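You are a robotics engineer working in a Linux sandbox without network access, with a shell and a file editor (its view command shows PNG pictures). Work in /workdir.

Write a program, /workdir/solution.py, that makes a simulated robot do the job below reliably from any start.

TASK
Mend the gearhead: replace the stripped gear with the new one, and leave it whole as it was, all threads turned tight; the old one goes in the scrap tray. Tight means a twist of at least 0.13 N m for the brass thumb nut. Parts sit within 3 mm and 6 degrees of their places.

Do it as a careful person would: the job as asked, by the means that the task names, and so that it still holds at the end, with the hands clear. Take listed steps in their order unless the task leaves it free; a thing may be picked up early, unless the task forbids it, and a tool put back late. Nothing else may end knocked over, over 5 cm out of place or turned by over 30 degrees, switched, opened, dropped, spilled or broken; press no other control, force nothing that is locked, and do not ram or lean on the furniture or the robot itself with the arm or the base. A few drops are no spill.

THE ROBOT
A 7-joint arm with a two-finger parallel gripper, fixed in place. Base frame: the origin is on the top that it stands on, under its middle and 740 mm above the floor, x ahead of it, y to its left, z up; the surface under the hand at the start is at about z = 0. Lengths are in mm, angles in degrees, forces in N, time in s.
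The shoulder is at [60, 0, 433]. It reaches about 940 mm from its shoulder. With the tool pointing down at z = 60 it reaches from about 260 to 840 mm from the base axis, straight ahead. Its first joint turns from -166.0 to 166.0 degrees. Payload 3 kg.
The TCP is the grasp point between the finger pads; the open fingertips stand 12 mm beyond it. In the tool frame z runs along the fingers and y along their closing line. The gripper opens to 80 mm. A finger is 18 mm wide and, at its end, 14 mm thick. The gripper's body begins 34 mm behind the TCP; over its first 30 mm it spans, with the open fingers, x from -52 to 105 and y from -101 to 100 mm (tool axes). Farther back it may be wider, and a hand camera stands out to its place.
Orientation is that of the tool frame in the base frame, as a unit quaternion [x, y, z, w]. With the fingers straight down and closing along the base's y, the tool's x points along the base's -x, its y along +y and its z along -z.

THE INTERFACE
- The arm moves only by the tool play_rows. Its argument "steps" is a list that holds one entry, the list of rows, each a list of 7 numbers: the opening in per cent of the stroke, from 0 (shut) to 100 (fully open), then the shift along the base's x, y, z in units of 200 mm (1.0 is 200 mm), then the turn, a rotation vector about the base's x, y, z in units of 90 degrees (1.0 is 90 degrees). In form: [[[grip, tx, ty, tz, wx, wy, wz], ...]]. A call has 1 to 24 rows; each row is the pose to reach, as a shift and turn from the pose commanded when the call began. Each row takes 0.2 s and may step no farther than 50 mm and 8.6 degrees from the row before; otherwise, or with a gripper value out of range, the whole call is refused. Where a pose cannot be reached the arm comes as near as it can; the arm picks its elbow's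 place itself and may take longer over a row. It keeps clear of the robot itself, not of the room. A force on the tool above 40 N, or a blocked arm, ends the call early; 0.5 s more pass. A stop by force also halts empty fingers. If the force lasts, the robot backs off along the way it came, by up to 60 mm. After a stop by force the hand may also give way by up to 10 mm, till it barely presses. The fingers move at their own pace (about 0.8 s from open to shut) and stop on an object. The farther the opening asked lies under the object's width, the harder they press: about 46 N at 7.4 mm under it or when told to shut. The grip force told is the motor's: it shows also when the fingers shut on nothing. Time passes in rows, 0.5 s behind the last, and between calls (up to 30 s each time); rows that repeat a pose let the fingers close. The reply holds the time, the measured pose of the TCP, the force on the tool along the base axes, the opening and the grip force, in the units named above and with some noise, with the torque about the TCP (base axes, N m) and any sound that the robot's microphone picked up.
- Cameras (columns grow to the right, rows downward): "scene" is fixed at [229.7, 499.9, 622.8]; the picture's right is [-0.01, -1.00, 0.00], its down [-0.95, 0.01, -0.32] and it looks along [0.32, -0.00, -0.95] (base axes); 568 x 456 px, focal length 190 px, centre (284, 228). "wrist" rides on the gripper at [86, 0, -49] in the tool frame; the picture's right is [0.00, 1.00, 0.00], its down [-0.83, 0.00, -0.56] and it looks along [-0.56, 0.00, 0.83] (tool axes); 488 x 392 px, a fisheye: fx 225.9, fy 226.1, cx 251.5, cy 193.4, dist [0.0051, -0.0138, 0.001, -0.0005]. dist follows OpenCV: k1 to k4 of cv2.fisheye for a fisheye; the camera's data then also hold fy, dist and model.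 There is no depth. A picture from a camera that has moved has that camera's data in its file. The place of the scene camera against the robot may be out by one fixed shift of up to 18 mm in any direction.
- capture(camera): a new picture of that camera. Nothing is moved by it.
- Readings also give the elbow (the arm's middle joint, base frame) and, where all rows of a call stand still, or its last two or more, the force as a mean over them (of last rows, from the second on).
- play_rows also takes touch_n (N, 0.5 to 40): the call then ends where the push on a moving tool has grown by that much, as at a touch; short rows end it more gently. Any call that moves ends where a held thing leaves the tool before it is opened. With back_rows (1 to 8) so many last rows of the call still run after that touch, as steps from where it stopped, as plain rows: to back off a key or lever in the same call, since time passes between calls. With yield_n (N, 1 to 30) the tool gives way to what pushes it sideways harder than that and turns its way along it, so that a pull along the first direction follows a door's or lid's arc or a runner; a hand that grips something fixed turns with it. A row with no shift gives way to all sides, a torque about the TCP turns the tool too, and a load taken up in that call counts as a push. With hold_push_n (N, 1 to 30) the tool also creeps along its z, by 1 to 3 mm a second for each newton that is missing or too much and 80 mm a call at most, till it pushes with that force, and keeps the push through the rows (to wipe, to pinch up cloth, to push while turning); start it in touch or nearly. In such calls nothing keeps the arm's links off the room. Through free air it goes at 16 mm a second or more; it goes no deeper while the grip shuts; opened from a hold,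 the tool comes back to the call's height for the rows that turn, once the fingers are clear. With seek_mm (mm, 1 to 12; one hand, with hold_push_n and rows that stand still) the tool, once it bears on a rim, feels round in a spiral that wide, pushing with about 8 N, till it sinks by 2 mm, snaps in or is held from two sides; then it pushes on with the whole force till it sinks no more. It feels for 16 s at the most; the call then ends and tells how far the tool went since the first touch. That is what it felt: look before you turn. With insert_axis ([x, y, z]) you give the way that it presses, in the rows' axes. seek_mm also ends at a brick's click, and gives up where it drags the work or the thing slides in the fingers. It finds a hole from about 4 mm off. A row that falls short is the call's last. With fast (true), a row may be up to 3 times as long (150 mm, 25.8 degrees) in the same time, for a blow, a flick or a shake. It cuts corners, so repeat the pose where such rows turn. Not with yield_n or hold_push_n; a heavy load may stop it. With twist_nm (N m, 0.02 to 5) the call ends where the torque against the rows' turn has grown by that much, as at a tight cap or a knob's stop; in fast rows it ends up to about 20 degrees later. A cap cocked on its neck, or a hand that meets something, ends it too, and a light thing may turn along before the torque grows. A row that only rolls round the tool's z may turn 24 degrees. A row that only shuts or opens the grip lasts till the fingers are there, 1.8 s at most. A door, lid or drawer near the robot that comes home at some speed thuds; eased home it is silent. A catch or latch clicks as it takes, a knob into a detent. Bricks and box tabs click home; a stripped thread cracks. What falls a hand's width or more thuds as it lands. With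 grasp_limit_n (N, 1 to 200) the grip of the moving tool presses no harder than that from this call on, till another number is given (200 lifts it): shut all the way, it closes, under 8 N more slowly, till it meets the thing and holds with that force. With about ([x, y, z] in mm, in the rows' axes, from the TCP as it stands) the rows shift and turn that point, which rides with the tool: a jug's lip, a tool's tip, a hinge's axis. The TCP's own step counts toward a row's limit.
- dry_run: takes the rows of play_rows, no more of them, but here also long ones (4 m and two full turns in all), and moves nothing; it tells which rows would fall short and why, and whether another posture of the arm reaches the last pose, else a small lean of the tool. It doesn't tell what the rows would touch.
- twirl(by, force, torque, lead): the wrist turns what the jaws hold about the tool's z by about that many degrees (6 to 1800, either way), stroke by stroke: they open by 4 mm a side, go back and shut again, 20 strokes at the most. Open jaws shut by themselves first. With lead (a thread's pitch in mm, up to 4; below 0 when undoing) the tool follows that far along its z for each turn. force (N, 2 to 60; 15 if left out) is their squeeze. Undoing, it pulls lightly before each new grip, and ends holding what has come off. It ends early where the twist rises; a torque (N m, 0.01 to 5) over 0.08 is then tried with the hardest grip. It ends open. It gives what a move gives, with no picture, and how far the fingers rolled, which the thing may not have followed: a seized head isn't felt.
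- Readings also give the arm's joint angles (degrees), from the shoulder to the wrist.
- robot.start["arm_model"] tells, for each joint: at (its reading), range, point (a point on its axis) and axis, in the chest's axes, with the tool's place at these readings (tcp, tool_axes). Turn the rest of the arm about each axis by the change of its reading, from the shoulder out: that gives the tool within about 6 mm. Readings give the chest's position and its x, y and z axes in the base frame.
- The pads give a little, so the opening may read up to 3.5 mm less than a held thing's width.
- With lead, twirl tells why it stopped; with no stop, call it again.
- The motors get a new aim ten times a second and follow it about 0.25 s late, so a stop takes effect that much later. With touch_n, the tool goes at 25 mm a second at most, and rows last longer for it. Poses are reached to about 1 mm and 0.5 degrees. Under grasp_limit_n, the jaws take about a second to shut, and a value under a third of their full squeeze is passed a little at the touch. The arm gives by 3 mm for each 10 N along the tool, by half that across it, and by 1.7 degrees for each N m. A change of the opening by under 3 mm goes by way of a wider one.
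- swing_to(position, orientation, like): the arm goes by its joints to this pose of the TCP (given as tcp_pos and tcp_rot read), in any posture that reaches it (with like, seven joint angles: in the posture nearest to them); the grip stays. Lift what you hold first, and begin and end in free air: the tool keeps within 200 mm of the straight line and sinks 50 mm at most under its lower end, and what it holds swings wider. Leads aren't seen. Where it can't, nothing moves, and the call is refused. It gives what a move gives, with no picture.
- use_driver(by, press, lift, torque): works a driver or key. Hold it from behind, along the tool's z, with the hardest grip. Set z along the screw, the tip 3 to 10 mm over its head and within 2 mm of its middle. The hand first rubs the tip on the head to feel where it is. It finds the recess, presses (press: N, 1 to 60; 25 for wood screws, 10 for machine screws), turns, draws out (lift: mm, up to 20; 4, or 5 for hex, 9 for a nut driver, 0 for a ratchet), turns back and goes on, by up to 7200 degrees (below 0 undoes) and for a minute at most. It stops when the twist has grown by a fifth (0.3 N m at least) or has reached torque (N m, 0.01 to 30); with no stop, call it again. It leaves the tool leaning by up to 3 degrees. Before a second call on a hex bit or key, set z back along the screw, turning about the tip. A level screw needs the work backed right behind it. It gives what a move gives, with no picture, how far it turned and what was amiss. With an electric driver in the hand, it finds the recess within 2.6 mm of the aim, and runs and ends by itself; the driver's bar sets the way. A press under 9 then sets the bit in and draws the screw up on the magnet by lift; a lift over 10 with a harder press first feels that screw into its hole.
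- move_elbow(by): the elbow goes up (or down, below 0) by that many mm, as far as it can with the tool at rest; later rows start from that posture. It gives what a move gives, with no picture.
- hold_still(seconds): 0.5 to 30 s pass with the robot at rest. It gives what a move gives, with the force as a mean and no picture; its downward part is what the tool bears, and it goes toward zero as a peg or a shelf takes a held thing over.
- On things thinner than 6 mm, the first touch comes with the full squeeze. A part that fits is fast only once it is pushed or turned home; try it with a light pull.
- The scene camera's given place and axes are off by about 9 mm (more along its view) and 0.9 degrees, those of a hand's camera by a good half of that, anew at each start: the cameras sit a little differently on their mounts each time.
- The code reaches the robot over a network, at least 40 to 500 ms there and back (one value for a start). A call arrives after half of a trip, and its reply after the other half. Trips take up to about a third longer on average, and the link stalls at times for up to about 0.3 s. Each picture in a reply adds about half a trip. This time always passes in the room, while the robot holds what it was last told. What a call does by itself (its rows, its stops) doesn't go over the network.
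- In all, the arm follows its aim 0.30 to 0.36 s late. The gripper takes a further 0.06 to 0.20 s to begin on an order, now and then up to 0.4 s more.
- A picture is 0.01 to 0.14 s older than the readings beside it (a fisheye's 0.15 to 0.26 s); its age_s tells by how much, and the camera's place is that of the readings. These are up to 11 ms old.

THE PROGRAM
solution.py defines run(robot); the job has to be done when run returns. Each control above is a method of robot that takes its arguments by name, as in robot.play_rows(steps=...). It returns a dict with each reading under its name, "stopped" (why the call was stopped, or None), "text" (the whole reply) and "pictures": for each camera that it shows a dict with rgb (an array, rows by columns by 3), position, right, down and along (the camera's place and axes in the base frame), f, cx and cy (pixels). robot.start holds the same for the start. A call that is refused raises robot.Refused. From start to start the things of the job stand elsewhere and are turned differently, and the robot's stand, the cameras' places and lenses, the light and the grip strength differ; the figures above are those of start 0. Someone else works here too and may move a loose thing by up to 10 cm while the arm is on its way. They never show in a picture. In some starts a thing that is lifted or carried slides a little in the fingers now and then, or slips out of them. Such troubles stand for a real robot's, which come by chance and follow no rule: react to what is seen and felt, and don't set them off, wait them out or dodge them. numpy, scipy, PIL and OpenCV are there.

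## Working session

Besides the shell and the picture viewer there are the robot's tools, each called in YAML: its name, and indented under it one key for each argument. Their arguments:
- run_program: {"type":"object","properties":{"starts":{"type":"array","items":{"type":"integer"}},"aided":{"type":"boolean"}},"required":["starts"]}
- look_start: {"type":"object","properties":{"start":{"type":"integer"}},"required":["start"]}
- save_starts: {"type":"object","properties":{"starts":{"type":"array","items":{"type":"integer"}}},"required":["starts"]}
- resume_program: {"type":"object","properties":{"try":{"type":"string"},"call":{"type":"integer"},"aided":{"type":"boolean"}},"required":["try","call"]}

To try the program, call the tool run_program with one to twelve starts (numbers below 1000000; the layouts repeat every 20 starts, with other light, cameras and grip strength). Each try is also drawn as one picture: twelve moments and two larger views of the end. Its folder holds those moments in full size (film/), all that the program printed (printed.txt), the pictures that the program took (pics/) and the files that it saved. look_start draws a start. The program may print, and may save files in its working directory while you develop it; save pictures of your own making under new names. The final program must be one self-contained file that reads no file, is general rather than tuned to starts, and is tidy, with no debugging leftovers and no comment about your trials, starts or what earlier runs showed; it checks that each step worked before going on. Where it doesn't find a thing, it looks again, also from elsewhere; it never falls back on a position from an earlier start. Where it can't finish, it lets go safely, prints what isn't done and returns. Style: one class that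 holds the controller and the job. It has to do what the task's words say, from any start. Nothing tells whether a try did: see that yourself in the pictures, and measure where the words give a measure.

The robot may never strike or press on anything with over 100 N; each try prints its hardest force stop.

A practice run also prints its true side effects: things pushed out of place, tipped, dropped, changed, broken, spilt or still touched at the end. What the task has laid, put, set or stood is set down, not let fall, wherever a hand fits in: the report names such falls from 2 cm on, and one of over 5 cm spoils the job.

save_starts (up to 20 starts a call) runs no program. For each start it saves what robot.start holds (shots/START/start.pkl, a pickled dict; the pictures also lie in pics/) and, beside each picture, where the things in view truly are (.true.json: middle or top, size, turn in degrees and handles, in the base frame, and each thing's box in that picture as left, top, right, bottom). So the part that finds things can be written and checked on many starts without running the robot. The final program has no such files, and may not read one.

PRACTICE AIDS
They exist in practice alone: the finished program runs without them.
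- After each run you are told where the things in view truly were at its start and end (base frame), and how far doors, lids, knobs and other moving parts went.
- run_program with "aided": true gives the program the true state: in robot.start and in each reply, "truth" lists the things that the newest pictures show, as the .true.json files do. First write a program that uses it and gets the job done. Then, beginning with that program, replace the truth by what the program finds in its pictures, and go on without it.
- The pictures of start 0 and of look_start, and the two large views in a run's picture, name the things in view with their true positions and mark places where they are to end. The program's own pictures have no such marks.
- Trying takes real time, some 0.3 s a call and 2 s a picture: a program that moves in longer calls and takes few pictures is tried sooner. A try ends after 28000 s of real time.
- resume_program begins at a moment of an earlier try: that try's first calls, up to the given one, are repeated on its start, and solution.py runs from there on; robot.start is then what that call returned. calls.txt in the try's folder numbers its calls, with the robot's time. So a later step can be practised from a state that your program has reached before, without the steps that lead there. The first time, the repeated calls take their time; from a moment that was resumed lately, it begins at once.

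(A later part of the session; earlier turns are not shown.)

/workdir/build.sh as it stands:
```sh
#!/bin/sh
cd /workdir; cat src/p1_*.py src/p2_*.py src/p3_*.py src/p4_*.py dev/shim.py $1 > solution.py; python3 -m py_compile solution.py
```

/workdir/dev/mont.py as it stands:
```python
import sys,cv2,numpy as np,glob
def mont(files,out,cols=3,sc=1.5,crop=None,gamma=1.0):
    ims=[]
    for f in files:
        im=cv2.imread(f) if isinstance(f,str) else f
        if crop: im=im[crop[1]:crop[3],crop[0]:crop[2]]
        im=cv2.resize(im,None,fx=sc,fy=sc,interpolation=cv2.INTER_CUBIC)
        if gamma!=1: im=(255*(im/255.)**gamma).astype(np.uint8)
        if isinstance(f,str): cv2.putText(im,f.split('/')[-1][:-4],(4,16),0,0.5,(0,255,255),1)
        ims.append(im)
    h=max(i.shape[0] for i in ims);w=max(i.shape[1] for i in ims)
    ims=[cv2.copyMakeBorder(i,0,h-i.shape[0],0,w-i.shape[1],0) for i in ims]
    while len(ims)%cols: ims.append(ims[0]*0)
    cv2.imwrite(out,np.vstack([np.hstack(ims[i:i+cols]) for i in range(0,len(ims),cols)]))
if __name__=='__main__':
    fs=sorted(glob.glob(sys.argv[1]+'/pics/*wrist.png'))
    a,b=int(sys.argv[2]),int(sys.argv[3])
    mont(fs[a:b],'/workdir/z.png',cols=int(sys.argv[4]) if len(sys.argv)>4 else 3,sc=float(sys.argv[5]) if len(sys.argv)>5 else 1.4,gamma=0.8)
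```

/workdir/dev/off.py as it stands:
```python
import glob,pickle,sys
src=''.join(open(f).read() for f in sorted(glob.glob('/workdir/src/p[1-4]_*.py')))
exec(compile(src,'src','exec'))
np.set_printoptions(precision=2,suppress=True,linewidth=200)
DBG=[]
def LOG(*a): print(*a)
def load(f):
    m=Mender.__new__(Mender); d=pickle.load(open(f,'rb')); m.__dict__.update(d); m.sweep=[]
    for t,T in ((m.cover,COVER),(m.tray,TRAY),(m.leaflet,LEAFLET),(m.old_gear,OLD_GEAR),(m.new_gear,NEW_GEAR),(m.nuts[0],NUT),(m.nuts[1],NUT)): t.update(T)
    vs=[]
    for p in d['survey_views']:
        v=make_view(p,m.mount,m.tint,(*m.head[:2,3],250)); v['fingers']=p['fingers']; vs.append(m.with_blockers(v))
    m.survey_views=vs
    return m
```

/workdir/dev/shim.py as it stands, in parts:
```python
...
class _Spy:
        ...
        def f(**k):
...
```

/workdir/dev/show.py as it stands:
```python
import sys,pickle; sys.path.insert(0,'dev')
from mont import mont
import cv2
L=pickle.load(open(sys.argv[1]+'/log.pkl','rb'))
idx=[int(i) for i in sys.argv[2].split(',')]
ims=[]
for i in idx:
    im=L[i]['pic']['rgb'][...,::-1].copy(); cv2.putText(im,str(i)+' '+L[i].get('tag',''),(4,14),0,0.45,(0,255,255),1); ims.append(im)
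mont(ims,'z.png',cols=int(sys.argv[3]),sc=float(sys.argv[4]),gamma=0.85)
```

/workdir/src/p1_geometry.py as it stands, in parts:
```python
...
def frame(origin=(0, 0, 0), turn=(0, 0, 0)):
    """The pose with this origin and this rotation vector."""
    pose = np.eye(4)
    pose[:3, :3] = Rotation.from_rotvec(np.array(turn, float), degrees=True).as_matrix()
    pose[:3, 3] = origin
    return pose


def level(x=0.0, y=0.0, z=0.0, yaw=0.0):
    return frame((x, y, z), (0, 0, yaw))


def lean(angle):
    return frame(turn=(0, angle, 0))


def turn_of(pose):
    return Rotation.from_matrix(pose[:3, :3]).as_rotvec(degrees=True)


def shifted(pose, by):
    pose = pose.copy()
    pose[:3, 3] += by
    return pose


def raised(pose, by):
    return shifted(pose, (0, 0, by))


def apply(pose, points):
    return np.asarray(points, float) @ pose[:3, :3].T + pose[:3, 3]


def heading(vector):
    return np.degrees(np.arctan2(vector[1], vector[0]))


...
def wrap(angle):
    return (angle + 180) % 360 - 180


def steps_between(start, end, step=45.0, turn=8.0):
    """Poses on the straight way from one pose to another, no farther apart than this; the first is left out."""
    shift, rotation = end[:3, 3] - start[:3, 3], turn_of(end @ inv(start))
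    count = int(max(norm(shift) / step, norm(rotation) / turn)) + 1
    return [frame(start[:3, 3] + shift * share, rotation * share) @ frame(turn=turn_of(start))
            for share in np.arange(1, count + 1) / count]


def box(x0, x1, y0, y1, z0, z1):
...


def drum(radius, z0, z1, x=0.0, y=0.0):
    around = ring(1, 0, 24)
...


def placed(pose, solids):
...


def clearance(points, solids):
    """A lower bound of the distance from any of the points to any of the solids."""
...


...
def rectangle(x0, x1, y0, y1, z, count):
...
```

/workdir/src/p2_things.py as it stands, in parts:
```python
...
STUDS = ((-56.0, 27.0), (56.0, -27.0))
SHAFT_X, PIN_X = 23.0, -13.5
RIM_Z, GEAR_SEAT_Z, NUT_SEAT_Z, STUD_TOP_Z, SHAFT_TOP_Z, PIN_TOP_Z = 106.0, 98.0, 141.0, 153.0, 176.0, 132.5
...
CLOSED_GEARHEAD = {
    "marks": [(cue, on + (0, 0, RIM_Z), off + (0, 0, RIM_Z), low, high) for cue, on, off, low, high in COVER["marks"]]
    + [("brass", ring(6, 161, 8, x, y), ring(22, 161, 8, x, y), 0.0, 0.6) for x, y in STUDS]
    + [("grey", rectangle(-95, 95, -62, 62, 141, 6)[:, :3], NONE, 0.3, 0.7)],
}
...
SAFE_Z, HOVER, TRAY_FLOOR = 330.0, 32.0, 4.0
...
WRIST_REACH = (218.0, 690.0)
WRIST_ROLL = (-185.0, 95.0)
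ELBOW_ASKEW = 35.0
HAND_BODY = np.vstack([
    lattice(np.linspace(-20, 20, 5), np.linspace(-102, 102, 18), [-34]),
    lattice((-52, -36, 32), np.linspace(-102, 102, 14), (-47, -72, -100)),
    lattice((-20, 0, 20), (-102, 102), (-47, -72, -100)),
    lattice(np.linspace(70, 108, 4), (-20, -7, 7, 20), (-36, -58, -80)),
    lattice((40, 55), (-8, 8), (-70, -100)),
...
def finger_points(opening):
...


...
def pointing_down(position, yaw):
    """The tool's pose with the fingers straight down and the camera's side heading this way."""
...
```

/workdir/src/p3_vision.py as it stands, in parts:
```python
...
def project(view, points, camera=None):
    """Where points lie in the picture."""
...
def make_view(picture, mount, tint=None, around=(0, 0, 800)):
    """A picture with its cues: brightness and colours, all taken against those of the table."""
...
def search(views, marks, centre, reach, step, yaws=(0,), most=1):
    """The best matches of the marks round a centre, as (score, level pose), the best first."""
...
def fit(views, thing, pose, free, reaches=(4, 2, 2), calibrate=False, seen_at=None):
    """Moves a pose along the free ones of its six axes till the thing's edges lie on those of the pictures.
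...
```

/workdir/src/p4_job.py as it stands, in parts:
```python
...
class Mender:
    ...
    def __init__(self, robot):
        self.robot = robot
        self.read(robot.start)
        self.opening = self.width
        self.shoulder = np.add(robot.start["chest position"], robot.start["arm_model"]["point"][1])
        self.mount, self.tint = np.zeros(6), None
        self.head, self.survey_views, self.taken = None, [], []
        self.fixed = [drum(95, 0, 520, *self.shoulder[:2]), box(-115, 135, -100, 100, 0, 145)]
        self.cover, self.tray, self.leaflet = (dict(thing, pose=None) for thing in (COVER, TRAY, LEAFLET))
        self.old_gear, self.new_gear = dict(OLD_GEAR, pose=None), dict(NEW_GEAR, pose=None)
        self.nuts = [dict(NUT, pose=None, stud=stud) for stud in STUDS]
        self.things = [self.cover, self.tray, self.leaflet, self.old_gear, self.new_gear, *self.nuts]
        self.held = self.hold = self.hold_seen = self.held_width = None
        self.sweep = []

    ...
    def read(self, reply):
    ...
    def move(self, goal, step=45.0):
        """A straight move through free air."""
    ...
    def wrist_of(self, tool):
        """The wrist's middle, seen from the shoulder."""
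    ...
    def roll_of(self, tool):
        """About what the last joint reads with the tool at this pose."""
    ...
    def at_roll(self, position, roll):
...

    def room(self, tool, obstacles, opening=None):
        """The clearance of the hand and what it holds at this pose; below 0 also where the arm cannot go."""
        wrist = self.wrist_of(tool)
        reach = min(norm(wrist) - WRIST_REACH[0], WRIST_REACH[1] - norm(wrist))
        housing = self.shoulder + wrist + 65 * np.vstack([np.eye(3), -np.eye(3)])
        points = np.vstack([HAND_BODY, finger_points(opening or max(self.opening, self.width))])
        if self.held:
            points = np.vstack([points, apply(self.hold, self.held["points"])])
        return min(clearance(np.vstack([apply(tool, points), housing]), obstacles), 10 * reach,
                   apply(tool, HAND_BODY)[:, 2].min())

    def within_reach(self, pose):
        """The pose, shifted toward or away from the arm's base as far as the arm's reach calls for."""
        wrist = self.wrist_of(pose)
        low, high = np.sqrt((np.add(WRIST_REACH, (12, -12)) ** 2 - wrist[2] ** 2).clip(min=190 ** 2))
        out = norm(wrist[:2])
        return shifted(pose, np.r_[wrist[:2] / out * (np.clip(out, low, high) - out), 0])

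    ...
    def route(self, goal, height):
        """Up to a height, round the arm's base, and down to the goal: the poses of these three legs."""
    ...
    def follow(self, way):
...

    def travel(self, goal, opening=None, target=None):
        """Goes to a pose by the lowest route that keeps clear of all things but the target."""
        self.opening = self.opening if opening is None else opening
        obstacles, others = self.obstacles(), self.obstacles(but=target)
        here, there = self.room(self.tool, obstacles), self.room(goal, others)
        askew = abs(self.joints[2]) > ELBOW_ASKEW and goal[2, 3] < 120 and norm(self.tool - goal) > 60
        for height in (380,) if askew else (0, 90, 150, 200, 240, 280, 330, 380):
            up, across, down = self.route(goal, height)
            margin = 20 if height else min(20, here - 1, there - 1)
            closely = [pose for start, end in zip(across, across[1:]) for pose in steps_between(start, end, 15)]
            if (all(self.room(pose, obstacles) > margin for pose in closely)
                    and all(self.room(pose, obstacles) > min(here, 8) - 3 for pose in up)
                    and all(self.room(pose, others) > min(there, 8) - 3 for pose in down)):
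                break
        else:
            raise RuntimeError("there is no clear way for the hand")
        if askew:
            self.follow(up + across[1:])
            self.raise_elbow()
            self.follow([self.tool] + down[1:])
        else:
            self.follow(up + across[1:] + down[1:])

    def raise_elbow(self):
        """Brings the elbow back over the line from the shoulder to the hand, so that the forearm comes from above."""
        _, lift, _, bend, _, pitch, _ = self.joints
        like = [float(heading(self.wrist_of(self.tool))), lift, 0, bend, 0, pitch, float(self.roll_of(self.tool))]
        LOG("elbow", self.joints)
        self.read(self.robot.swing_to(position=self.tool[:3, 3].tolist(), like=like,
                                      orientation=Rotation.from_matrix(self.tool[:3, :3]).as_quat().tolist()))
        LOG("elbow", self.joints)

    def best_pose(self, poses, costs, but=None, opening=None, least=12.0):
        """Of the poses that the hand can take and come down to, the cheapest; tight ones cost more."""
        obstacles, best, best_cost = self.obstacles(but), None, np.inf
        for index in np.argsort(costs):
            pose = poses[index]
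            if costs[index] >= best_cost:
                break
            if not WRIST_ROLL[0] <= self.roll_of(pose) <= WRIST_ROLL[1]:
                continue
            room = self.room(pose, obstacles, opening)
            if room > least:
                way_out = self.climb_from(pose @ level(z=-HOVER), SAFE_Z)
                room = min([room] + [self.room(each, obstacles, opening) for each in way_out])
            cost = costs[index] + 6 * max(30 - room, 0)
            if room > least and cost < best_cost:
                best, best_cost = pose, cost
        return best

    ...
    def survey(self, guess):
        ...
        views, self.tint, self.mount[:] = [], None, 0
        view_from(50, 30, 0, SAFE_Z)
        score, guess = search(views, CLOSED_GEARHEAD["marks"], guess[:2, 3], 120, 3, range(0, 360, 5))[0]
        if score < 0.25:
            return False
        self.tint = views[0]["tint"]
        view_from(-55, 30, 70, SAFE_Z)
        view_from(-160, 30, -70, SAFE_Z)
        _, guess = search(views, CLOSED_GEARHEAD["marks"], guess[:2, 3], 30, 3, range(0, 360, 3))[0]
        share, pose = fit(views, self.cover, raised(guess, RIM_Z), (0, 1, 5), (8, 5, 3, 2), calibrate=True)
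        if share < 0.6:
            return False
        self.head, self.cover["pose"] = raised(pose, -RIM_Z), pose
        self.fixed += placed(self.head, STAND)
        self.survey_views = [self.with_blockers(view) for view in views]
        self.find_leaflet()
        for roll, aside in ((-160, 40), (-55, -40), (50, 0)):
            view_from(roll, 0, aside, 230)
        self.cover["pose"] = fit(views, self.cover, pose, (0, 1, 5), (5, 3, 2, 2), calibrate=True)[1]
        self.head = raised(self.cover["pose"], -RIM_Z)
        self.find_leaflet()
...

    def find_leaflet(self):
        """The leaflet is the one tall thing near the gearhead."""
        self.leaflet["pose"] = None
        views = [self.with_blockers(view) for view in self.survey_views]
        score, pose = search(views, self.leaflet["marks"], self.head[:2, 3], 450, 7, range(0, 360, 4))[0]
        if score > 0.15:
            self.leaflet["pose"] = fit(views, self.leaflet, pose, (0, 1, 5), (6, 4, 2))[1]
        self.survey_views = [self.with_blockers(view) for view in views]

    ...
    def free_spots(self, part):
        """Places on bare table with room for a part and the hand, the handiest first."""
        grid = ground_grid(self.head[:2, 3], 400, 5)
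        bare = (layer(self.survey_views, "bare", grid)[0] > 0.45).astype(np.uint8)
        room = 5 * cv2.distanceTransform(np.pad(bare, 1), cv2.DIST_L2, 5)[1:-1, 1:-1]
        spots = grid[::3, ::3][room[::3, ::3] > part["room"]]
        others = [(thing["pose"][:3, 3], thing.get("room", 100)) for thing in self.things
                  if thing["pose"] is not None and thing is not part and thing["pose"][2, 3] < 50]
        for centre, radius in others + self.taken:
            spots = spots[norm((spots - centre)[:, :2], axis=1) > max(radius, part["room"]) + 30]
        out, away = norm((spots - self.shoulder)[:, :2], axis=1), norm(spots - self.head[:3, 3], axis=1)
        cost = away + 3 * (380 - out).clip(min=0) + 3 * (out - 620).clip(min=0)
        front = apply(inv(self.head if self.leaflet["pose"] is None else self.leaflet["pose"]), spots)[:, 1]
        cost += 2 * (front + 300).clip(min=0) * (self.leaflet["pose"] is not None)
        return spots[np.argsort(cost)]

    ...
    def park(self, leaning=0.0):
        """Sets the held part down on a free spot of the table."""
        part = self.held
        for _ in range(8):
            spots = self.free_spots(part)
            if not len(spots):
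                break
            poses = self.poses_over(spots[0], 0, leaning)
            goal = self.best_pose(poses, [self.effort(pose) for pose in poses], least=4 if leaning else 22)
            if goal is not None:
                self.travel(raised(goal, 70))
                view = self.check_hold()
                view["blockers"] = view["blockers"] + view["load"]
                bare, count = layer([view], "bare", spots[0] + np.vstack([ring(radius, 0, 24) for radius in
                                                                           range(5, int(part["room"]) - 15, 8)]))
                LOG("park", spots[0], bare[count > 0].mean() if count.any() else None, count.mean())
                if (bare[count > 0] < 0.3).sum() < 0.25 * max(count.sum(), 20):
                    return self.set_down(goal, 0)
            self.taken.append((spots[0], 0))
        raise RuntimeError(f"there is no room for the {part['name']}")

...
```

```bash
cd /workdir && cat > dev/ed.py <<'E'
class Ed:
    def __init__(s,p): s.p='/workdir/src/'+p; s.s=open(s.p).read()
    def rep(s,a,b):
        assert s.s.count(a)==1,(s.s.count(a),a); s.s=s.s.replace(a,b); return s
    def sub(s,a,b,new):
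        assert s.s.count(a)==1,(s.s.count(a),a)
        i=s.s.index(a); j=s.s.index(b,i); s.s=s.s[:i]+new+s.s[j:]; return s
    def save(s): open(s.p,'w').write(s.s)
E
python3 - <<'E'
import sys; sys.path.insert(0,'dev')
from ed import Ed
e=Ed('p4_job.py')
e.sub("    def room(self","    def within_reach(",'''    def room(self, tool, obstacles, opening=None):
        """The clearance of the wrist, the hand and what it holds with the tool at this pose."""
        housing = self.shoulder + self.wrist_of(tool) + 65 * np.vstack([np.eye(3), -np.eye(3)])
        points = np.vstack([HAND_BODY, finger_points(opening or max(self.opening, self.width))])
        if self.held:
            points = np.vstack([points, apply(self.hold, self.held["points"])])
        return min(clearance(np.vstack([apply(tool, points), housing]), obstacles), apply(tool, HAND_BODY)[:, 2].min())

    def can_reach(self, tool):
        return (WRIST_REACH[0] < norm(self.wrist_of(tool)) < WRIST_REACH[1]
                and WRIST_ROLL[0] < self.roll_of(tool) < WRIST_ROLL[1])

''')
e.rep("np.add(WRIST_REACH, (12, -12))","np.add(WRIST_REACH, (25, -12))")
e.sub("    def travel(self","    def best_pose(",'''    def travel(self, goal, opening=None, target=None):
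        """Goes to a pose by the lowest route that keeps clear of all things but the target."""
        self.untwist()
        self.opening = self.opening if opening is None else opening
        obstacles, others = self.obstacles(), self.obstacles(but=target)
        here, there = self.room(self.tool, obstacles), self.room(goal, others)
        short = norm((goal - self.tool)[:3, 3]) < 100
        for height in (0, 90, 150, 200, 240, 280, 330, 380):
            up, across, down = self.route(goal, height)
            margin = np.clip(min(here, there) - 1, 6, 20) if short and not height else 20
            closely = [pose for start, end in zip(across, across[1:]) for pose in steps_between(start, end, 15)]
            if (all(self.room(pose, obstacles) > margin for pose in closely)
                    and all(self.room(pose, obstacles) > min(here, 8) - 3 for pose in up)
                    and all(self.room(pose, others) > np.clip(there, 3, 8) - 3 for pose in down)):
                break
        else:
            raise RuntimeError("there is no clear way for the hand")
        if down[0][2, 3] > goal[2, 3] + 60 and not short:
            self.follow(up + across[1:])
            self.untwist()
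            self.follow([self.tool] + down[1:])
        else:
            self.follow(up + across[1:] + down[1:])

    def tool_at(self, joints):
        """Where the arm's model has the tool at these readings of the joints."""
        pose = np.eye(4)
        for reading, at, point, axis in zip(joints, self.arm["at"], self.arm["point"], self.arm["axis"]):
            pose = pose @ frame(point, np.multiply(axis, reading - at)) @ frame(np.negative(point))
        return pose @ frame(self.arm["tcp"])

    def untwist(self):
        """The upper arm twists as the hand moves about; this turns it back in steps, with the tool in its place."""
        def misfit(others):
            error = back @ self.tool_at(np.insert(others, 2, twist))
            return np.r_[error[:3, 3], 5 * turn_of(error)]

        goal = self.tool
        for _ in range(6):
            if abs(self.joints[2]) < TWISTED or self.room(self.tool, self.obstacles()) < 16:
                return
            back, twist = inv(self.tool_at(self.joints)), self.joints[2] - np.clip(self.joints[2], -28, 28)
            like = np.insert(least_squares(misfit, np.delete(self.joints, 2)).x, 2, twist)
            before = self.joints
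            try:
                self.read(self.robot.swing_to(position=goal[:3, 3].tolist(), like=like.tolist(),
                                              orientation=Rotation.from_matrix(goal[:3, :3]).as_quat().tolist()))
            except self.robot.Refused:
                LOG("untwist refused", self.joints)
                return
            LOG("untwist", before[2], like[2], self.joints[2], norm((self.tool - goal)[:3, 3]))

''')
e.rep('''            if not WRIST_ROLL[0] <= self.roll_of(pose) <= WRIST_ROLL[1]:
''','''            if not self.can_reach(pose):
''')
e.rep('''        self.shoulder = np.add(robot.start["chest position"], robot.start["arm_model"]["point"][1])
''','''        self.arm = robot.start["arm_model"]
        self.shoulder = np.add(robot.start["chest position"], self.arm["point"][1])
''')
e.rep("self.travel(raised(goal, 70))","self.travel(self.within_reach(raised(goal, 70)))")
e.rep("3 * (380 - out).clip(min=0)","4 * (410 - out).clip(min=0)")
e.sub("        _, guess = search(views, CLOSED_GEARHEAD[\"marks\"], guess[:2, 3], 30","        self.head, self.cover[\"pose\"] = raised",'''        share, pose = self.calibrate(views, guess)
        LOG("calibrate", share, self.mount)
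        if share < 0.7:
            return False
''')
e.rep('''    def find_leaflet(self):''','''    def calibrate(self, views, guess):
        """Fits the cover's pose and the camera's mount together. Gives the share of edges that fit, and the pose."""
        marks = CLOSED_GEARHEAD["marks"]
        guess = search(views, marks, guess[:2, 3], 30, 3, range(0, 360, 3))[0][1]
        yaws = heading(guess[:, 0]) + np.arange(-6, 7, 2)
        rough = [raised(search([view], marks, guess[:2, 3], 24, 2, yaws)[0][1], RIM_Z) for view in views]
        fine = [fit([view], self.cover, pose, (0, 1, 2, 5), (6, 4, 2))[1] for view, pose in zip(views, rough)]
        results = []
        for seen_at, reaches in ((fine, (3, 4, 3, 2)), (rough, (6, 5, 3, 2)), (None, (8, 5, 3, 2))):
            self.mount[:] = 0
            share, pose = fit(views, self.cover, raised(guess, RIM_Z), (0, 1, 5), reaches, True, seen_at)
            results.append((share, pose, self.mount.copy()))
        share, pose, self.mount[:] = max(results, key=lambda result: result[0])
        return share, pose

    def find_leaflet(self):''')
e.save()
Ed('p2_things.py').rep("ELBOW_ASKEW = 35.0","TWISTED = 28.0").save()
E
sed -i 's/    m=Mender.__new__(Mender); d=pickle.load(open(f,.rb.)); m.__dict__.update(d); m.sweep=\[\]/&; m.arm=pickle.load(open("\/workdir\/shots\/0\/start.pkl","rb"))["arm_model"]/' dev/off.py
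cat > dev/t10.py <<'E'
from off import *
m=load('../runs/014_start3/state_12.pkl')
for J in ([103, 25, -70, 142, 41, 37, 21],[133, 37, -130, 150, 32, 60, 39],[55, 60, 32, 66, -31, 62, -12],[66, 42, 34, 118, -39, 37, 22],[54, -19, -34, 154, -11, 44, -44],[64, 4, -30, 130, 3, 46, -156]):
    J=np.array(J,float)
    while abs(J[2])>27:
        back=inv(m.tool_at(J)); tw=J[2]-np.clip(J[2],-28,28)
        def misfit(o):
            e=back@m.tool_at(np.insert(o,2,tw)); return np.r_[e[:3,3],5*turn_of(e)]
        r=least_squares(misfit,np.delete(J,2)); L=np.insert(r.x,2,tw)
        d=m.tool_at((J+L)/2)-m.tool_at(J)
        print(L.round(0),round(r.cost,2),d[:3,3].round(0)); J=L
    print()
E
cd dev; python3 t10.py; cd ..; python3 dev/show.py runs/014_start6 21,22,23,26,27,28,32,33,34 3 0.8; grep "locate new\|stand_up" runs/014_start6/log.txt | sed 's/np.float64//g' | cut -c1-170 | head -12
```

```text
[ 73.  10. -42. 144.  13.  29.  40.] 0.0 [ -6.  -7. -15.]
[ 43.   8. -14. 145.   3.  29.  47.] 0.0 [-1. -1. -3.]

[ 102.   61. -102.  142.   59.   75.   22.] 2218.9 [17.  9. -0.]
[ 80. -37. -74. 144. -44.  61.  97.] 0.0 [-73. -28. -59.]
[ 51. -15. -46. 146. -17.  49.  78.] 0.0 [ 1. -2. 20.]
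[ 23. -11. -18. 147.  -8.  47.  70.] 0.0 [ 1. -0.  4.]

[ 72.  55.   4.  67.  -4.  58. -24.] 0.0 [ -5.  -4. -12.]

[ 95.  35.   6. 120.  -6.  30.   1.] 0.0 [ -2. -10. -12.]

[ 27. -16.  -6. 154.   2.  43. -54.] 0.0 [ 1. -0.  4.]

[  36.    3.   -2.  130.    0.   46. -154.] 0.0 [-0. -0. -1.]

[106 317s p22] locate new gear 0.704 [401.96 328.05  31.56] 139.000 [((0.704), 139), ((0.704), 139), ((0.704), 42), ((0.704), 42)]
[106 317s p22] stand_up ((-97.5), array([14.87, -1.96,  0.  ])) 12.037
[127 364s p27] locate new gear 0.704 [ 55.2  611.35  22.2 ] 90.000 [((0.704), 90), ((0.702), 90), ((0.483), 0), ((0.471), 180)]
[127 364s p27] stand_up ((-30.000000000000036), array([-15.  , -25.98,  -0.  ])) 38.635
[144 397s p32] locate new gear 0.736 [ 31.7  626.97  31.56] 139.000 [((0.736), 139), ((0.736), 139), ((0.732), 42), ((0.732), 42)]
[144 397s p32] stand_up ((-32.50000000000003), array([0., 0., 0.])) 31.419
[161 430s p37] locate new gear 0.703 [ 24.93 622.4   22.2 ] 90.000 [((0.703), 90), ((0.702), 90), ((0.51), 0), ((0.496), 180)]
[161 430s p37] stand_up ((-12.499999999999996), array([0., 0., 0.])) 33.177
[179 464s p42] locate new gear 0.680 [ 51.78 620.52  31.56] 139.000 [((0.68), 139), ((0.68), 139), ((0.677), 42), ((0.677), 42)]
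[179 464s p42] stand_up ((2.499999999999972), array([  1.31, -29.97,   0.  ])) 34.718
[196 497s p47] locate new gear 0.694 [ 55.9 615.4  22.2] 90.000 [((0.694), 90), ((0.694), 90), ((0.52), 139), ((0.52), 139)]
[196 497s p47] stand_up ((-17.499999999999993), array([ -9.02, -28.61,  -0.  ])) 38.635
```

View /workdir/z.png

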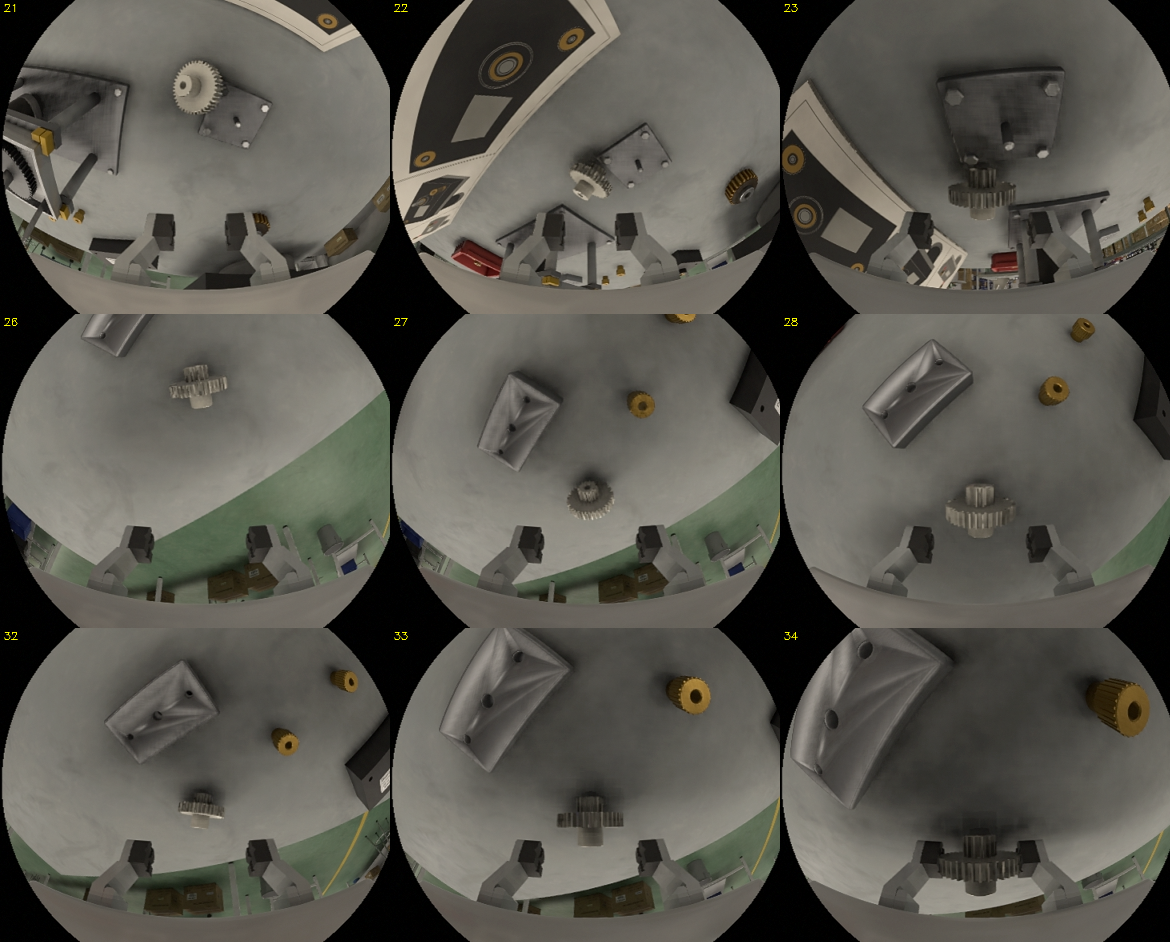

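```bash
cd /workdir && python3 - <<'E'
import sys; sys.path.insert(0,'dev')
from ed import Ed
e=Ed('p4_job.py')
e.sub("    def travel(self","    def tool_at(",'''    def way_to(self, goal, target=None):
        """The lowest route that keeps clear of all things but the target."""
        obstacles, others = self.obstacles(), self.obstacles(but=target)
        here, there = self.room(self.tool, obstacles), self.room(goal, others)
        short = norm((goal - self.tool)[:3, 3]) < 100
        for height in (0, 90, 150, 200, 240, 280, 330, 380):
            up, across, down = self.route(goal, height)
            margin = np.clip(min(here, there) - 1, 6, 20) if short and not height else 20
            closely = [pose for start, end in zip(across, across[1:]) for pose in steps_between(start, end, 15)]
            if (all(self.room(pose, obstacles) > margin for pose in closely)
                    and all(self.room(pose, obstacles) > min(here, 8) - 3 for pose in up)
                    and all(self.room(pose, others) > np.clip(there, 3, 8) - 3 for pose in down)):
                return up + across[1:], down[1:]
        raise RuntimeError("there is no clear way for the hand")

    def travel(self, goal, opening=None, target=None):
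        self.untwist()
        if abs(self.joints[2]) > 2.5 * TWISTED:
            azimuth = heading(self.tool[:3, 3] - self.shoulder)
            upper_arm_upright = np.r_[self.shoulder[:2] + 510 * level(yaw=azimuth)[:2, 0], SAFE_Z]
            self.follow(sum(self.way_to(self.at_roll(upper_arm_upright, self.roll_of(self.tool))), []))
            self.read(self.robot.move_elbow(by=30))
            self.untwist()
        self.opening = self.opening if opening is None else opening
        over, down = self.way_to(goal, target)
        if len(down) > 2 and len(over) > 3:
            self.follow(over)
            self.untwist()
            over = [self.tool]
        self.follow(over + down)

''')
e.sub("        goal = self.tool\n        for _ in range(6):","            before = self.joints",'''        goal = self.tool
        for _ in range(6):
            if abs(self.joints[2]) < TWISTED:
                return
            back, twist = inv(self.tool_at(self.joints)), self.joints[2] - np.sign(self.joints[2]) * TWISTED
            solution = least_squares(misfit, np.delete(self.joints, 2))
            like = np.insert(solution.x, 2, twist)
            sway = norm((back @ self.tool_at((like + self.joints) / 2))[:3, 3])
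            if solution.cost > 1 or sway + 5 > self.room(self.tool, self.obstacles()):
                LOG("untwist skipped", self.joints[2], solution.cost, sway)
                return
''')
e.save()
E
cat > dev/t11.py <<'E'
from off import *
from mont import mont
m=load('../runs/014_start12/'+sorted([f.split('/')[-1] for f in glob.glob('../runs/014_start12/state_*')],key=lambda s:int(s[6:-4]))[-1])
L=pickle.load(open('../runs/014_start12/log.pkl','rb'))
ims=[]
for i in (3,4,len(L)-5,len(L)-4,len(L)-2,len(L)-1):
    v=make_view(L[i]['pic'],m.mount,m.tint,(*m.head[:2,3],250))
    im=cv2.resize(v['rgb'][...,::-1],None,fx=2,fy=2,interpolation=cv2.INTER_CUBIC); im=(255*(im/255.)**.7).astype(np.uint8)
    for r,c in ((rectangle(-80,80,-50,50,107,20),(0,255,0)),(rectangle(-101,101,-61,61,8,20),(0,0,255)),(rectangle(-80,80,-50,50,85,20),(255,0,0))):
        for u in project(v,apply(m.head,r[:,:3])): cv2.circle(im,tuple(((u+.5)*2-.5).round().astype(int)),1,c,-1)
    ims.append(im[:640,100:900])
mont(ims,'../z.png',cols=3,sc=0.6,gamma=1)
E
cd dev; python3 t11.py
```

```text
(no output)
```

View /workdir/z.png

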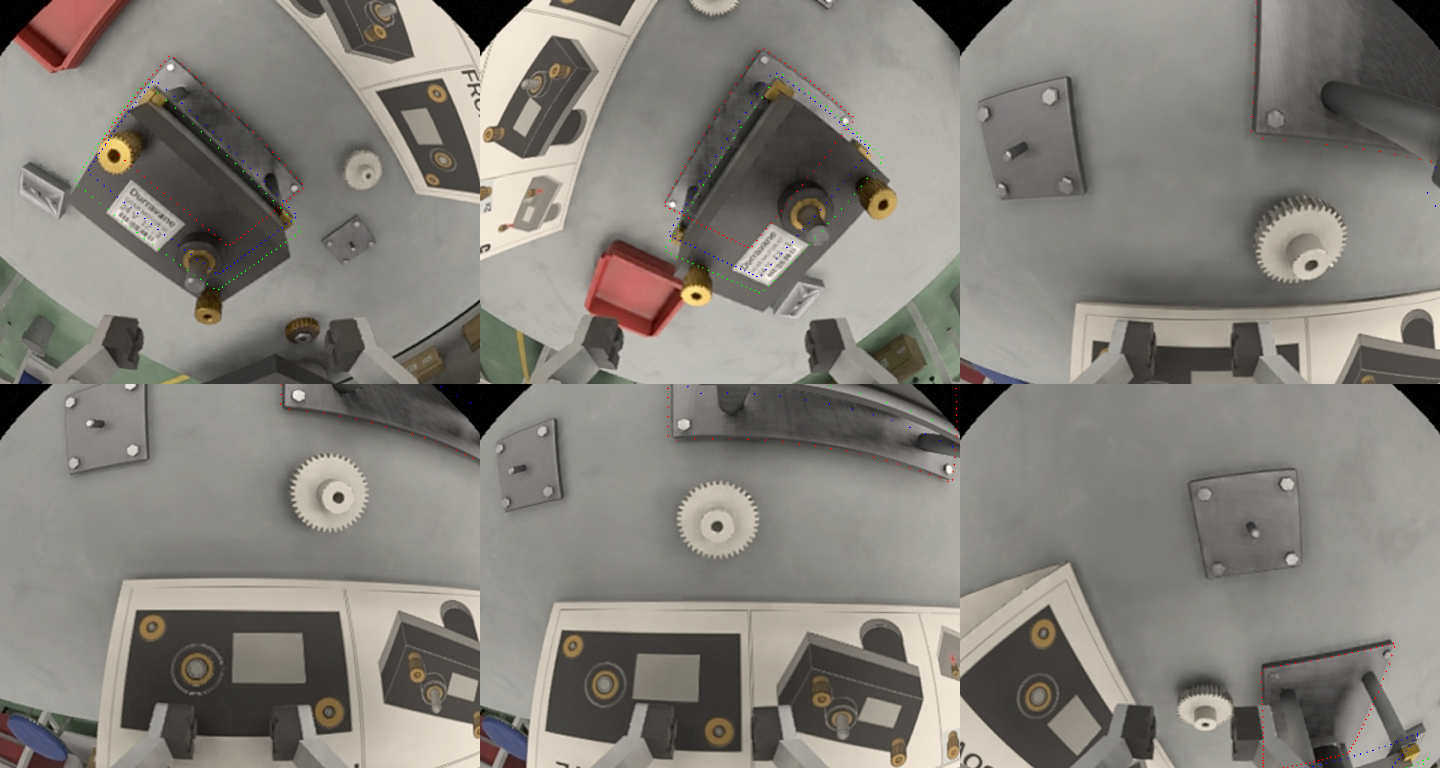

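```bash
cd /workdir/dev && cat > t12.py <<'E'
from off import *
import sys
def last(d): return sorted(glob.glob(d+'/state_*'),key=lambda s:int(s.split('_')[-1][:-4]))[-1]
for s in (12,):
    m=load(last('../runs/014_start%d'%s)); m.held=None
    print('leaflet',(inv(m.head)@m.leaflet['pose'])[:2,3])
    ST=[box(-101,101,-61,61,0,10),box(-76,76,-45,45,0,107),drum(7,0,SHAFT_TOP_Z,SHAFT_X),drum(28,0,122,SHAFT_X),drum(24,0,133,PIN_X)]+[drum(4,0,STUD_TOP_Z,x,y) for x,y in STUDS]+[box(min(a*58,a*79),max(a*58,a*79),min(b*30,b*49),max(b*30,b*49),0,104) for a in(-1,1) for b in (-1,1)]
    ob=m.fixed[:2]+placed(m.head,ST)+placed(m.leaflet['pose'],m.leaflet['solids'])
    for y in (-86,86,100,115,130,145):
        row=[]
        for x in (0,70,125):
            c=apply(m.head,(x,y,33)); best=(-99,)
            for yaw in range(0,360,10):
                for l in range(-30,71,10):
                    g=pointing_down(c,yaw)@lean(l)@level(z=-6 if l else -2)
                    if m.can_reach(g):
                        r=m.room(g,ob,30)
                        if r>best[0]: best=(round(r),round(wrap(yaw-heading(m.head[:,0]))),l)
            row.append(best)
        print(y,row)
E
python3 t12.py; python3 - <<'E'
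import cv2,glob
f=sorted(glob.glob('/workdir/runs/014_start6/film/*.png'))
import sys; sys.path.insert(0,'/workdir/dev')
from mont import mont
ims=[cv2.imread(x) for x in f]; print(ims[0].shape,[x.split('/')[-1] for x in f])
E
```

```text
leaflet [ -1.1  269.59]
-86 [(20, 90, 50), (19, 90, 50), (26, 120, 50)]
86 [(-3, -70, 30), (2, 40, -30), (21, -90, 20)]
100 [(-1, 90, 0), (1, 40, -20), (26, -90, 10)]
115 [(-2, -80, 20), (1, 90, 10), (26, -90, 0)]
130 [(-4, 90, 10), (1, -70, 0), (26, -90, 0)]
145 [(0, 80, 20), (4, -70, -20), (26, -90, -10)]
(400, 640, 3) ['00_0s.png', '01_56s.png', '02_79s.png', '03_117s.png', '04_154s.png', '05_226s.png', '06_287s.png', '07_404s.png', '08_503s.png', '09_693s.png', '10_811s.png', '11_926s.png']
```

```bash
cd /workdir && cat > dev/h3.py <<'E'


def HOOK(m):
    P=[]
    z=np.array([0.35,0.94,0]); z/=norm(z); up=np.array([0,0,1.]); side=np.cross(up,z)
    for x in (side,-side,up,-up):
        T=np.eye(4); T[:3,0]=x; T[:3,2]=z; T[:3,1]=np.cross(z,x); T[:3,3]=(300,600,420)
        try:
            m.read(m.robot.swing_to(position=T[:3,3].tolist(),orientation=Rotation.from_matrix(T[:3,:3]).as_quat().tolist()))
        except m.robot.Refused as e: print(e); continue
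        print(m.joints); m.robot.capture(camera='scene')
E
./build.sh dev/h3.py
```

```text
(no output)
```

run_program:
  starts: [0]
  aided: true

```text
start 0: the program ran to its end; ended at 1 s after 4 calls; force stops 0; side effects: none; picture: runs/016_start0/film.png
truly, at the start (base frame, mm): steel output gear middle [270.0, 457.0, 134.0], turned -90.0 degrees; new gear middle [509.0, 240.0, 17.0], turned -29.0 degrees; gearhead cover middle [270.0, 480.0, 130.0], turned -90.0 degrees; brass thumb nut middle [297.0, 536.0, 153.0], turned -90.0 degrees; brass thumb nut middle [243.0, 424.0, 153.0], turned -90.0 degrees; scrap tray top [310.0, 730.0, 4.0], turned -90.0 degrees; gearhead case middle [270.0, 480.0, 83.0], turned -90.0 degrees; mounting block middle [90.0, 620.0, 10.0], turned -77.0 degrees; leaflet middle [483.0, 536.0, 133.0], turned -90.0 degrees; scrap tray middle [310.0, 730.0, 20.0], turned -90.0 degrees
truly, at the end (base frame, mm): steel output gear middle [270.0, 457.0, 134.0], turned -90.0 degrees; new gear middle [509.0, 240.0, 17.0], turned -29.0 degrees; gearhead cover middle [270.0, 480.0, 130.0], turned -90.0 degrees; brass thumb nut middle [297.0, 536.0, 153.0], turned -90.0 degrees; brass thumb nut middle [243.0, 424.0, 153.0], turned -90.0 degrees; scrap tray top [310.0, 730.0, 4.0], turned -90.0 degrees; gearhead case middle [270.0, 480.0, 83.0], turned -90.0 degrees; mounting block middle [90.0, 620.0, 10.0], turned -77.0 degrees; leaflet middle [483.0, 536.0, 133.0], turned -90.0 degrees; scrap tray middle [310.0, 730.0, 20.0], turned -90.0 degrees
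it found no way there; nothing moved
it found no way there; nothing moved
it found no way there; nothing moved
it found no way there; nothing moved
sim 0 s, real 1 s, cpu 1
```

```bash
cd /workdir && cat > dev/h3.py <<'E'


def HOOK(m):
    z=np.array([0.3,0.954,0]); up=np.array([0,0,1.]); side=np.cross(up,z)
    m.move(raised(m.tool,70))
    T=np.eye(4); T[:3,0]=-up; T[:3,2]=z; T[:3,1]=np.cross(z,-up); T[:3,3]=(260,640,420)
    m.move(T); print(m.joints); m.robot.capture(camera='scene')
    for a in (60,-90,-60,-90):
        m.move(m.tool@level(yaw=a if a!=60 else 90) if a!=-60 else m.tool@level(yaw=-90)); print(m.joints); m.robot.capture(camera='scene')
E
./build.sh dev/h3.py
```

```text
(no output)
```

run_program:
  starts: [0]
  aided: true

```text
start 0: the program ran to its end; ended at 6 s after 2 calls; force stops 0; side effects: none; picture: runs/017_start0/film.png
truly, at the start (base frame, mm): steel output gear middle [270.0, 457.0, 134.0], turned -90.0 degrees; new gear middle [509.0, 240.0, 17.0], turned -29.0 degrees; gearhead cover middle [270.0, 480.0, 130.0], turned -90.0 degrees; brass thumb nut middle [297.0, 536.0, 153.0], turned -90.0 degrees; brass thumb nut middle [243.0, 424.0, 153.0], turned -90.0 degrees; scrap tray top [310.0, 730.0, 4.0], turned -90.0 degrees; gearhead case middle [270.0, 480.0, 83.0], turned -90.0 degrees; mounting block middle [90.0, 620.0, 10.0], turned -77.0 degrees; leaflet middle [483.0, 536.0, 133.0], turned -90.0 degrees; scrap tray middle [310.0, 730.0, 20.0], turned -90.0 degrees
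truly, at the end (base frame, mm): new gear middle [509.0, 240.0, 17.0], turned -29.0 degrees; leaflet middle [483.0, 536.0, 133.0], turned -90.0 degrees; scrap tray middle [310.0, 730.0, 20.0], turned -90.0 degrees
Traceback (most recent call last):
  File "solution.py", line 1469, in run
    try: (globals().get('HOOK') or Mender.run)(m)
         ~~~~~~~~~~~~~~~~~~~~~~~~~~~~~~~~~~~~~^^^
  File "solution.py", line 1478, in HOOK
    m.move(T); print(m.joints); m.robot.capture(camera='scene')
    ~~~~~~^^^
  File "solution.py", line 605, in move
    if stopped := self.play(steps_between(self.tool, goal, step) + [goal]):
                  ~~~~~~~~~^^^^^^^^^^^^^^^^^^^^^^^^^^^^^^^^^^^^^^^^^^^^^^^
  File "solution.py", line 600, in play
    raise RuntimeError("the arm fell short of a pose")
RuntimeError: the arm fell short of a pose
sim 6 s, real 5 s, cpu 1
```

```bash
cd /workdir && cut -c1-330 runs/017_start0/trace.txt
```

```text
1 play_ 3  t 1.4 [125.6, 507.2, 419.9] yaw 180.0 [ 0. -0.] F [-0.3, -0.7, -0.5] Tz 0.04 w 79.6 0.1 j [81, -5, 2, 127, 0, 59, 82]  
   newkeys {}
2 play_ 15  t 6.2 [222.3, 604.1, 420.7] yaw -133.2 [ 58.1 -34.3] F [0.9, 0.2, -0.6] Tz 0.01 w 79.6 0.1 j [-33, -35, 105, 140, 0, -33, 50]  
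   newkeys {'out of reach, approached as far as the arm can': 'row 11 (row 11: joint 6 at its end (1 is at the shoulder); short by 11.0 mm and 6.0 degrees)'}
```

```bash
cd /workdir && cat > dev/h3.py <<'E'


def HOOK(m):
    m.move(raised(m.tool,80))
    T=frame((330,520,430),(0,-90,0))@frame(turn=turn_of(m.tool))
    m.move(T); print(m.joints); m.robot.capture(camera='scene')
    for a in (90,90,90):
        m.move(m.tool@level(yaw=a*(-1 if m.joints[6]>-45 and 0 else -1))); print(m.joints); m.robot.capture(camera='scene')
E
./build.sh dev/h3.py
```

```text
(no output)
```

run_program:
  starts: [0]
  aided: true

```text
start 0: the program ran to its end; ended at 6 s after 2 calls; force stops 0; side effects: none; picture: runs/018_start0/film.png
truly, at the start (base frame, mm): steel output gear middle [270.0, 457.0, 134.0], turned -90.0 degrees; new gear middle [509.0, 240.0, 17.0], turned -29.0 degrees; gearhead cover middle [270.0, 480.0, 130.0], turned -90.0 degrees; brass thumb nut middle [297.0, 536.0, 153.0], turned -90.0 degrees; brass thumb nut middle [243.0, 424.0, 153.0], turned -90.0 degrees; scrap tray top [310.0, 730.0, 4.0], turned -90.0 degrees; gearhead case middle [270.0, 480.0, 83.0], turned -90.0 degrees; mounting block middle [90.0, 620.0, 10.0], turned -77.0 degrees; leaflet middle [483.0, 536.0, 133.0], turned -90.0 degrees; scrap tray middle [310.0, 730.0, 20.0], turned -90.0 degrees
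truly, at the end (base frame, mm): new gear middle [509.0, 240.0, 17.0], turned -29.0 degrees; leaflet middle [483.0, 536.0, 133.0], turned -90.0 degrees
Traceback (most recent call last):
  File "solution.py", line 1469, in run
    try: (globals().get('HOOK') or Mender.run)(m)
         ~~~~~~~~~~~~~~~~~~~~~~~~~~~~~~~~~~~~~^^^
  File "solution.py", line 1477, in HOOK
    m.move(T); print(m.joints); m.robot.capture(camera='scene')
    ~~~~~~^^^
  File "solution.py", line 605, in move
    if stopped := self.play(steps_between(self.tool, goal, step) + [goal]):
                  ~~~~~~~~~^^^^^^^^^^^^^^^^^^^^^^^^^^^^^^^^^^^^^^^^^^^^^^^
  File "solution.py", line 600, in play
    raise RuntimeError("the arm fell short of a pose")
RuntimeError: the arm fell short of a pose
sim 6 s, real 4 s, cpu 1
```

```bash
cd /workdir && cut -c1-330 runs/018_start0/trace.txt | tail -2; cat > dev/h3.py <<'E'


def HOOK(m):
    m.move(raised(m.tool,80))
    m.move(shifted(m.tool,(130,20,0)))
    T=frame((300,500,430),(0,-90,0))@frame(turn=turn_of(m.tool))
    try: m.move(frame((260,490,430),(0,-45,0))@frame(turn=turn_of(m.tool))); m.move(T)
    except RuntimeError as e: print(e)
    print(m.joints); m.robot.capture(camera='scene')
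    for a in (90,90,90):
        try: m.move(m.tool@level(yaw=-a))
        except RuntimeError as e: print(e)
        print(m.joints); m.robot.capture(camera='scene')
E
./build.sh dev/h3.py
```

```text
2 play_ 13  t 5.7 [285.7, 517.5, 430.4] yaw -179.7 [  0.2 -71.2] F [0.8, 0.2, -0.6] Tz 0.01 w 79.6 0.1 j [-17, -39, 91, 130, -48, 43, 115]  
   newkeys {'out of reach, approached as far as the arm can': "row 10 (row 10: the arm would meet the robot's body; short by 9.0 mm and 4.0 degrees)"}
```

run_program:
  starts: [0]
  aided: true

```text
start 0: the program ran to its end; ended at 21 s after 11 calls; force stops 0; side effects: none; picture: runs/019_start0/film.png
truly, at the start (base frame, mm): steel output gear middle [270.0, 457.0, 134.0], turned -90.0 degrees; new gear middle [509.0, 240.0, 17.0], turned -29.0 degrees; gearhead cover middle [270.0, 480.0, 130.0], turned -90.0 degrees; brass thumb nut middle [297.0, 536.0, 153.0], turned -90.0 degrees; brass thumb nut middle [243.0, 424.0, 153.0], turned -90.0 degrees; scrap tray top [310.0, 730.0, 4.0], turned -90.0 degrees; gearhead case middle [270.0, 480.0, 83.0], turned -90.0 degrees; mounting block middle [90.0, 620.0, 10.0], turned -77.0 degrees; leaflet middle [483.0, 536.0, 133.0], turned -90.0 degrees; scrap tray middle [310.0, 730.0, 20.0], turned -90.0 degrees
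truly, at the end (base frame, mm): steel output gear middle [270.0, 457.0, 134.0], turned -90.0 degrees; new gear middle [509.0, 240.0, 17.0], turned -29.0 degrees; gearhead cover middle [270.0, 480.0, 130.0], turned -90.0 degrees; brass thumb nut middle [297.0, 536.0, 153.0], turned -90.0 degrees; brass thumb nut middle [243.0, 424.0, 153.0], turned -90.0 degrees; scrap tray top [310.0, 730.0, 4.0], turned -90.0 degrees; gearhead case middle [270.0, 480.0, 83.0], turned -90.0 degrees; leaflet middle [483.0, 536.0, 133.0], turned -90.0 degrees
the arm fell short of a pose
[-12.1, -36.2, 87.0, 133.6, -51.9, 44.0, 117.4]
[-11.5, -20.4, 89.8, 132.2, -65.8, 55.7, 34.8]
[-13.7, -11.0, 94.6, 131.4, -72.7, 63.5, -52.6]
[-17.7, -6.8, 99.7, 131.0, -75.2, 67.2, -141.6]
sim 21 s, real 22 s, cpu 1
```

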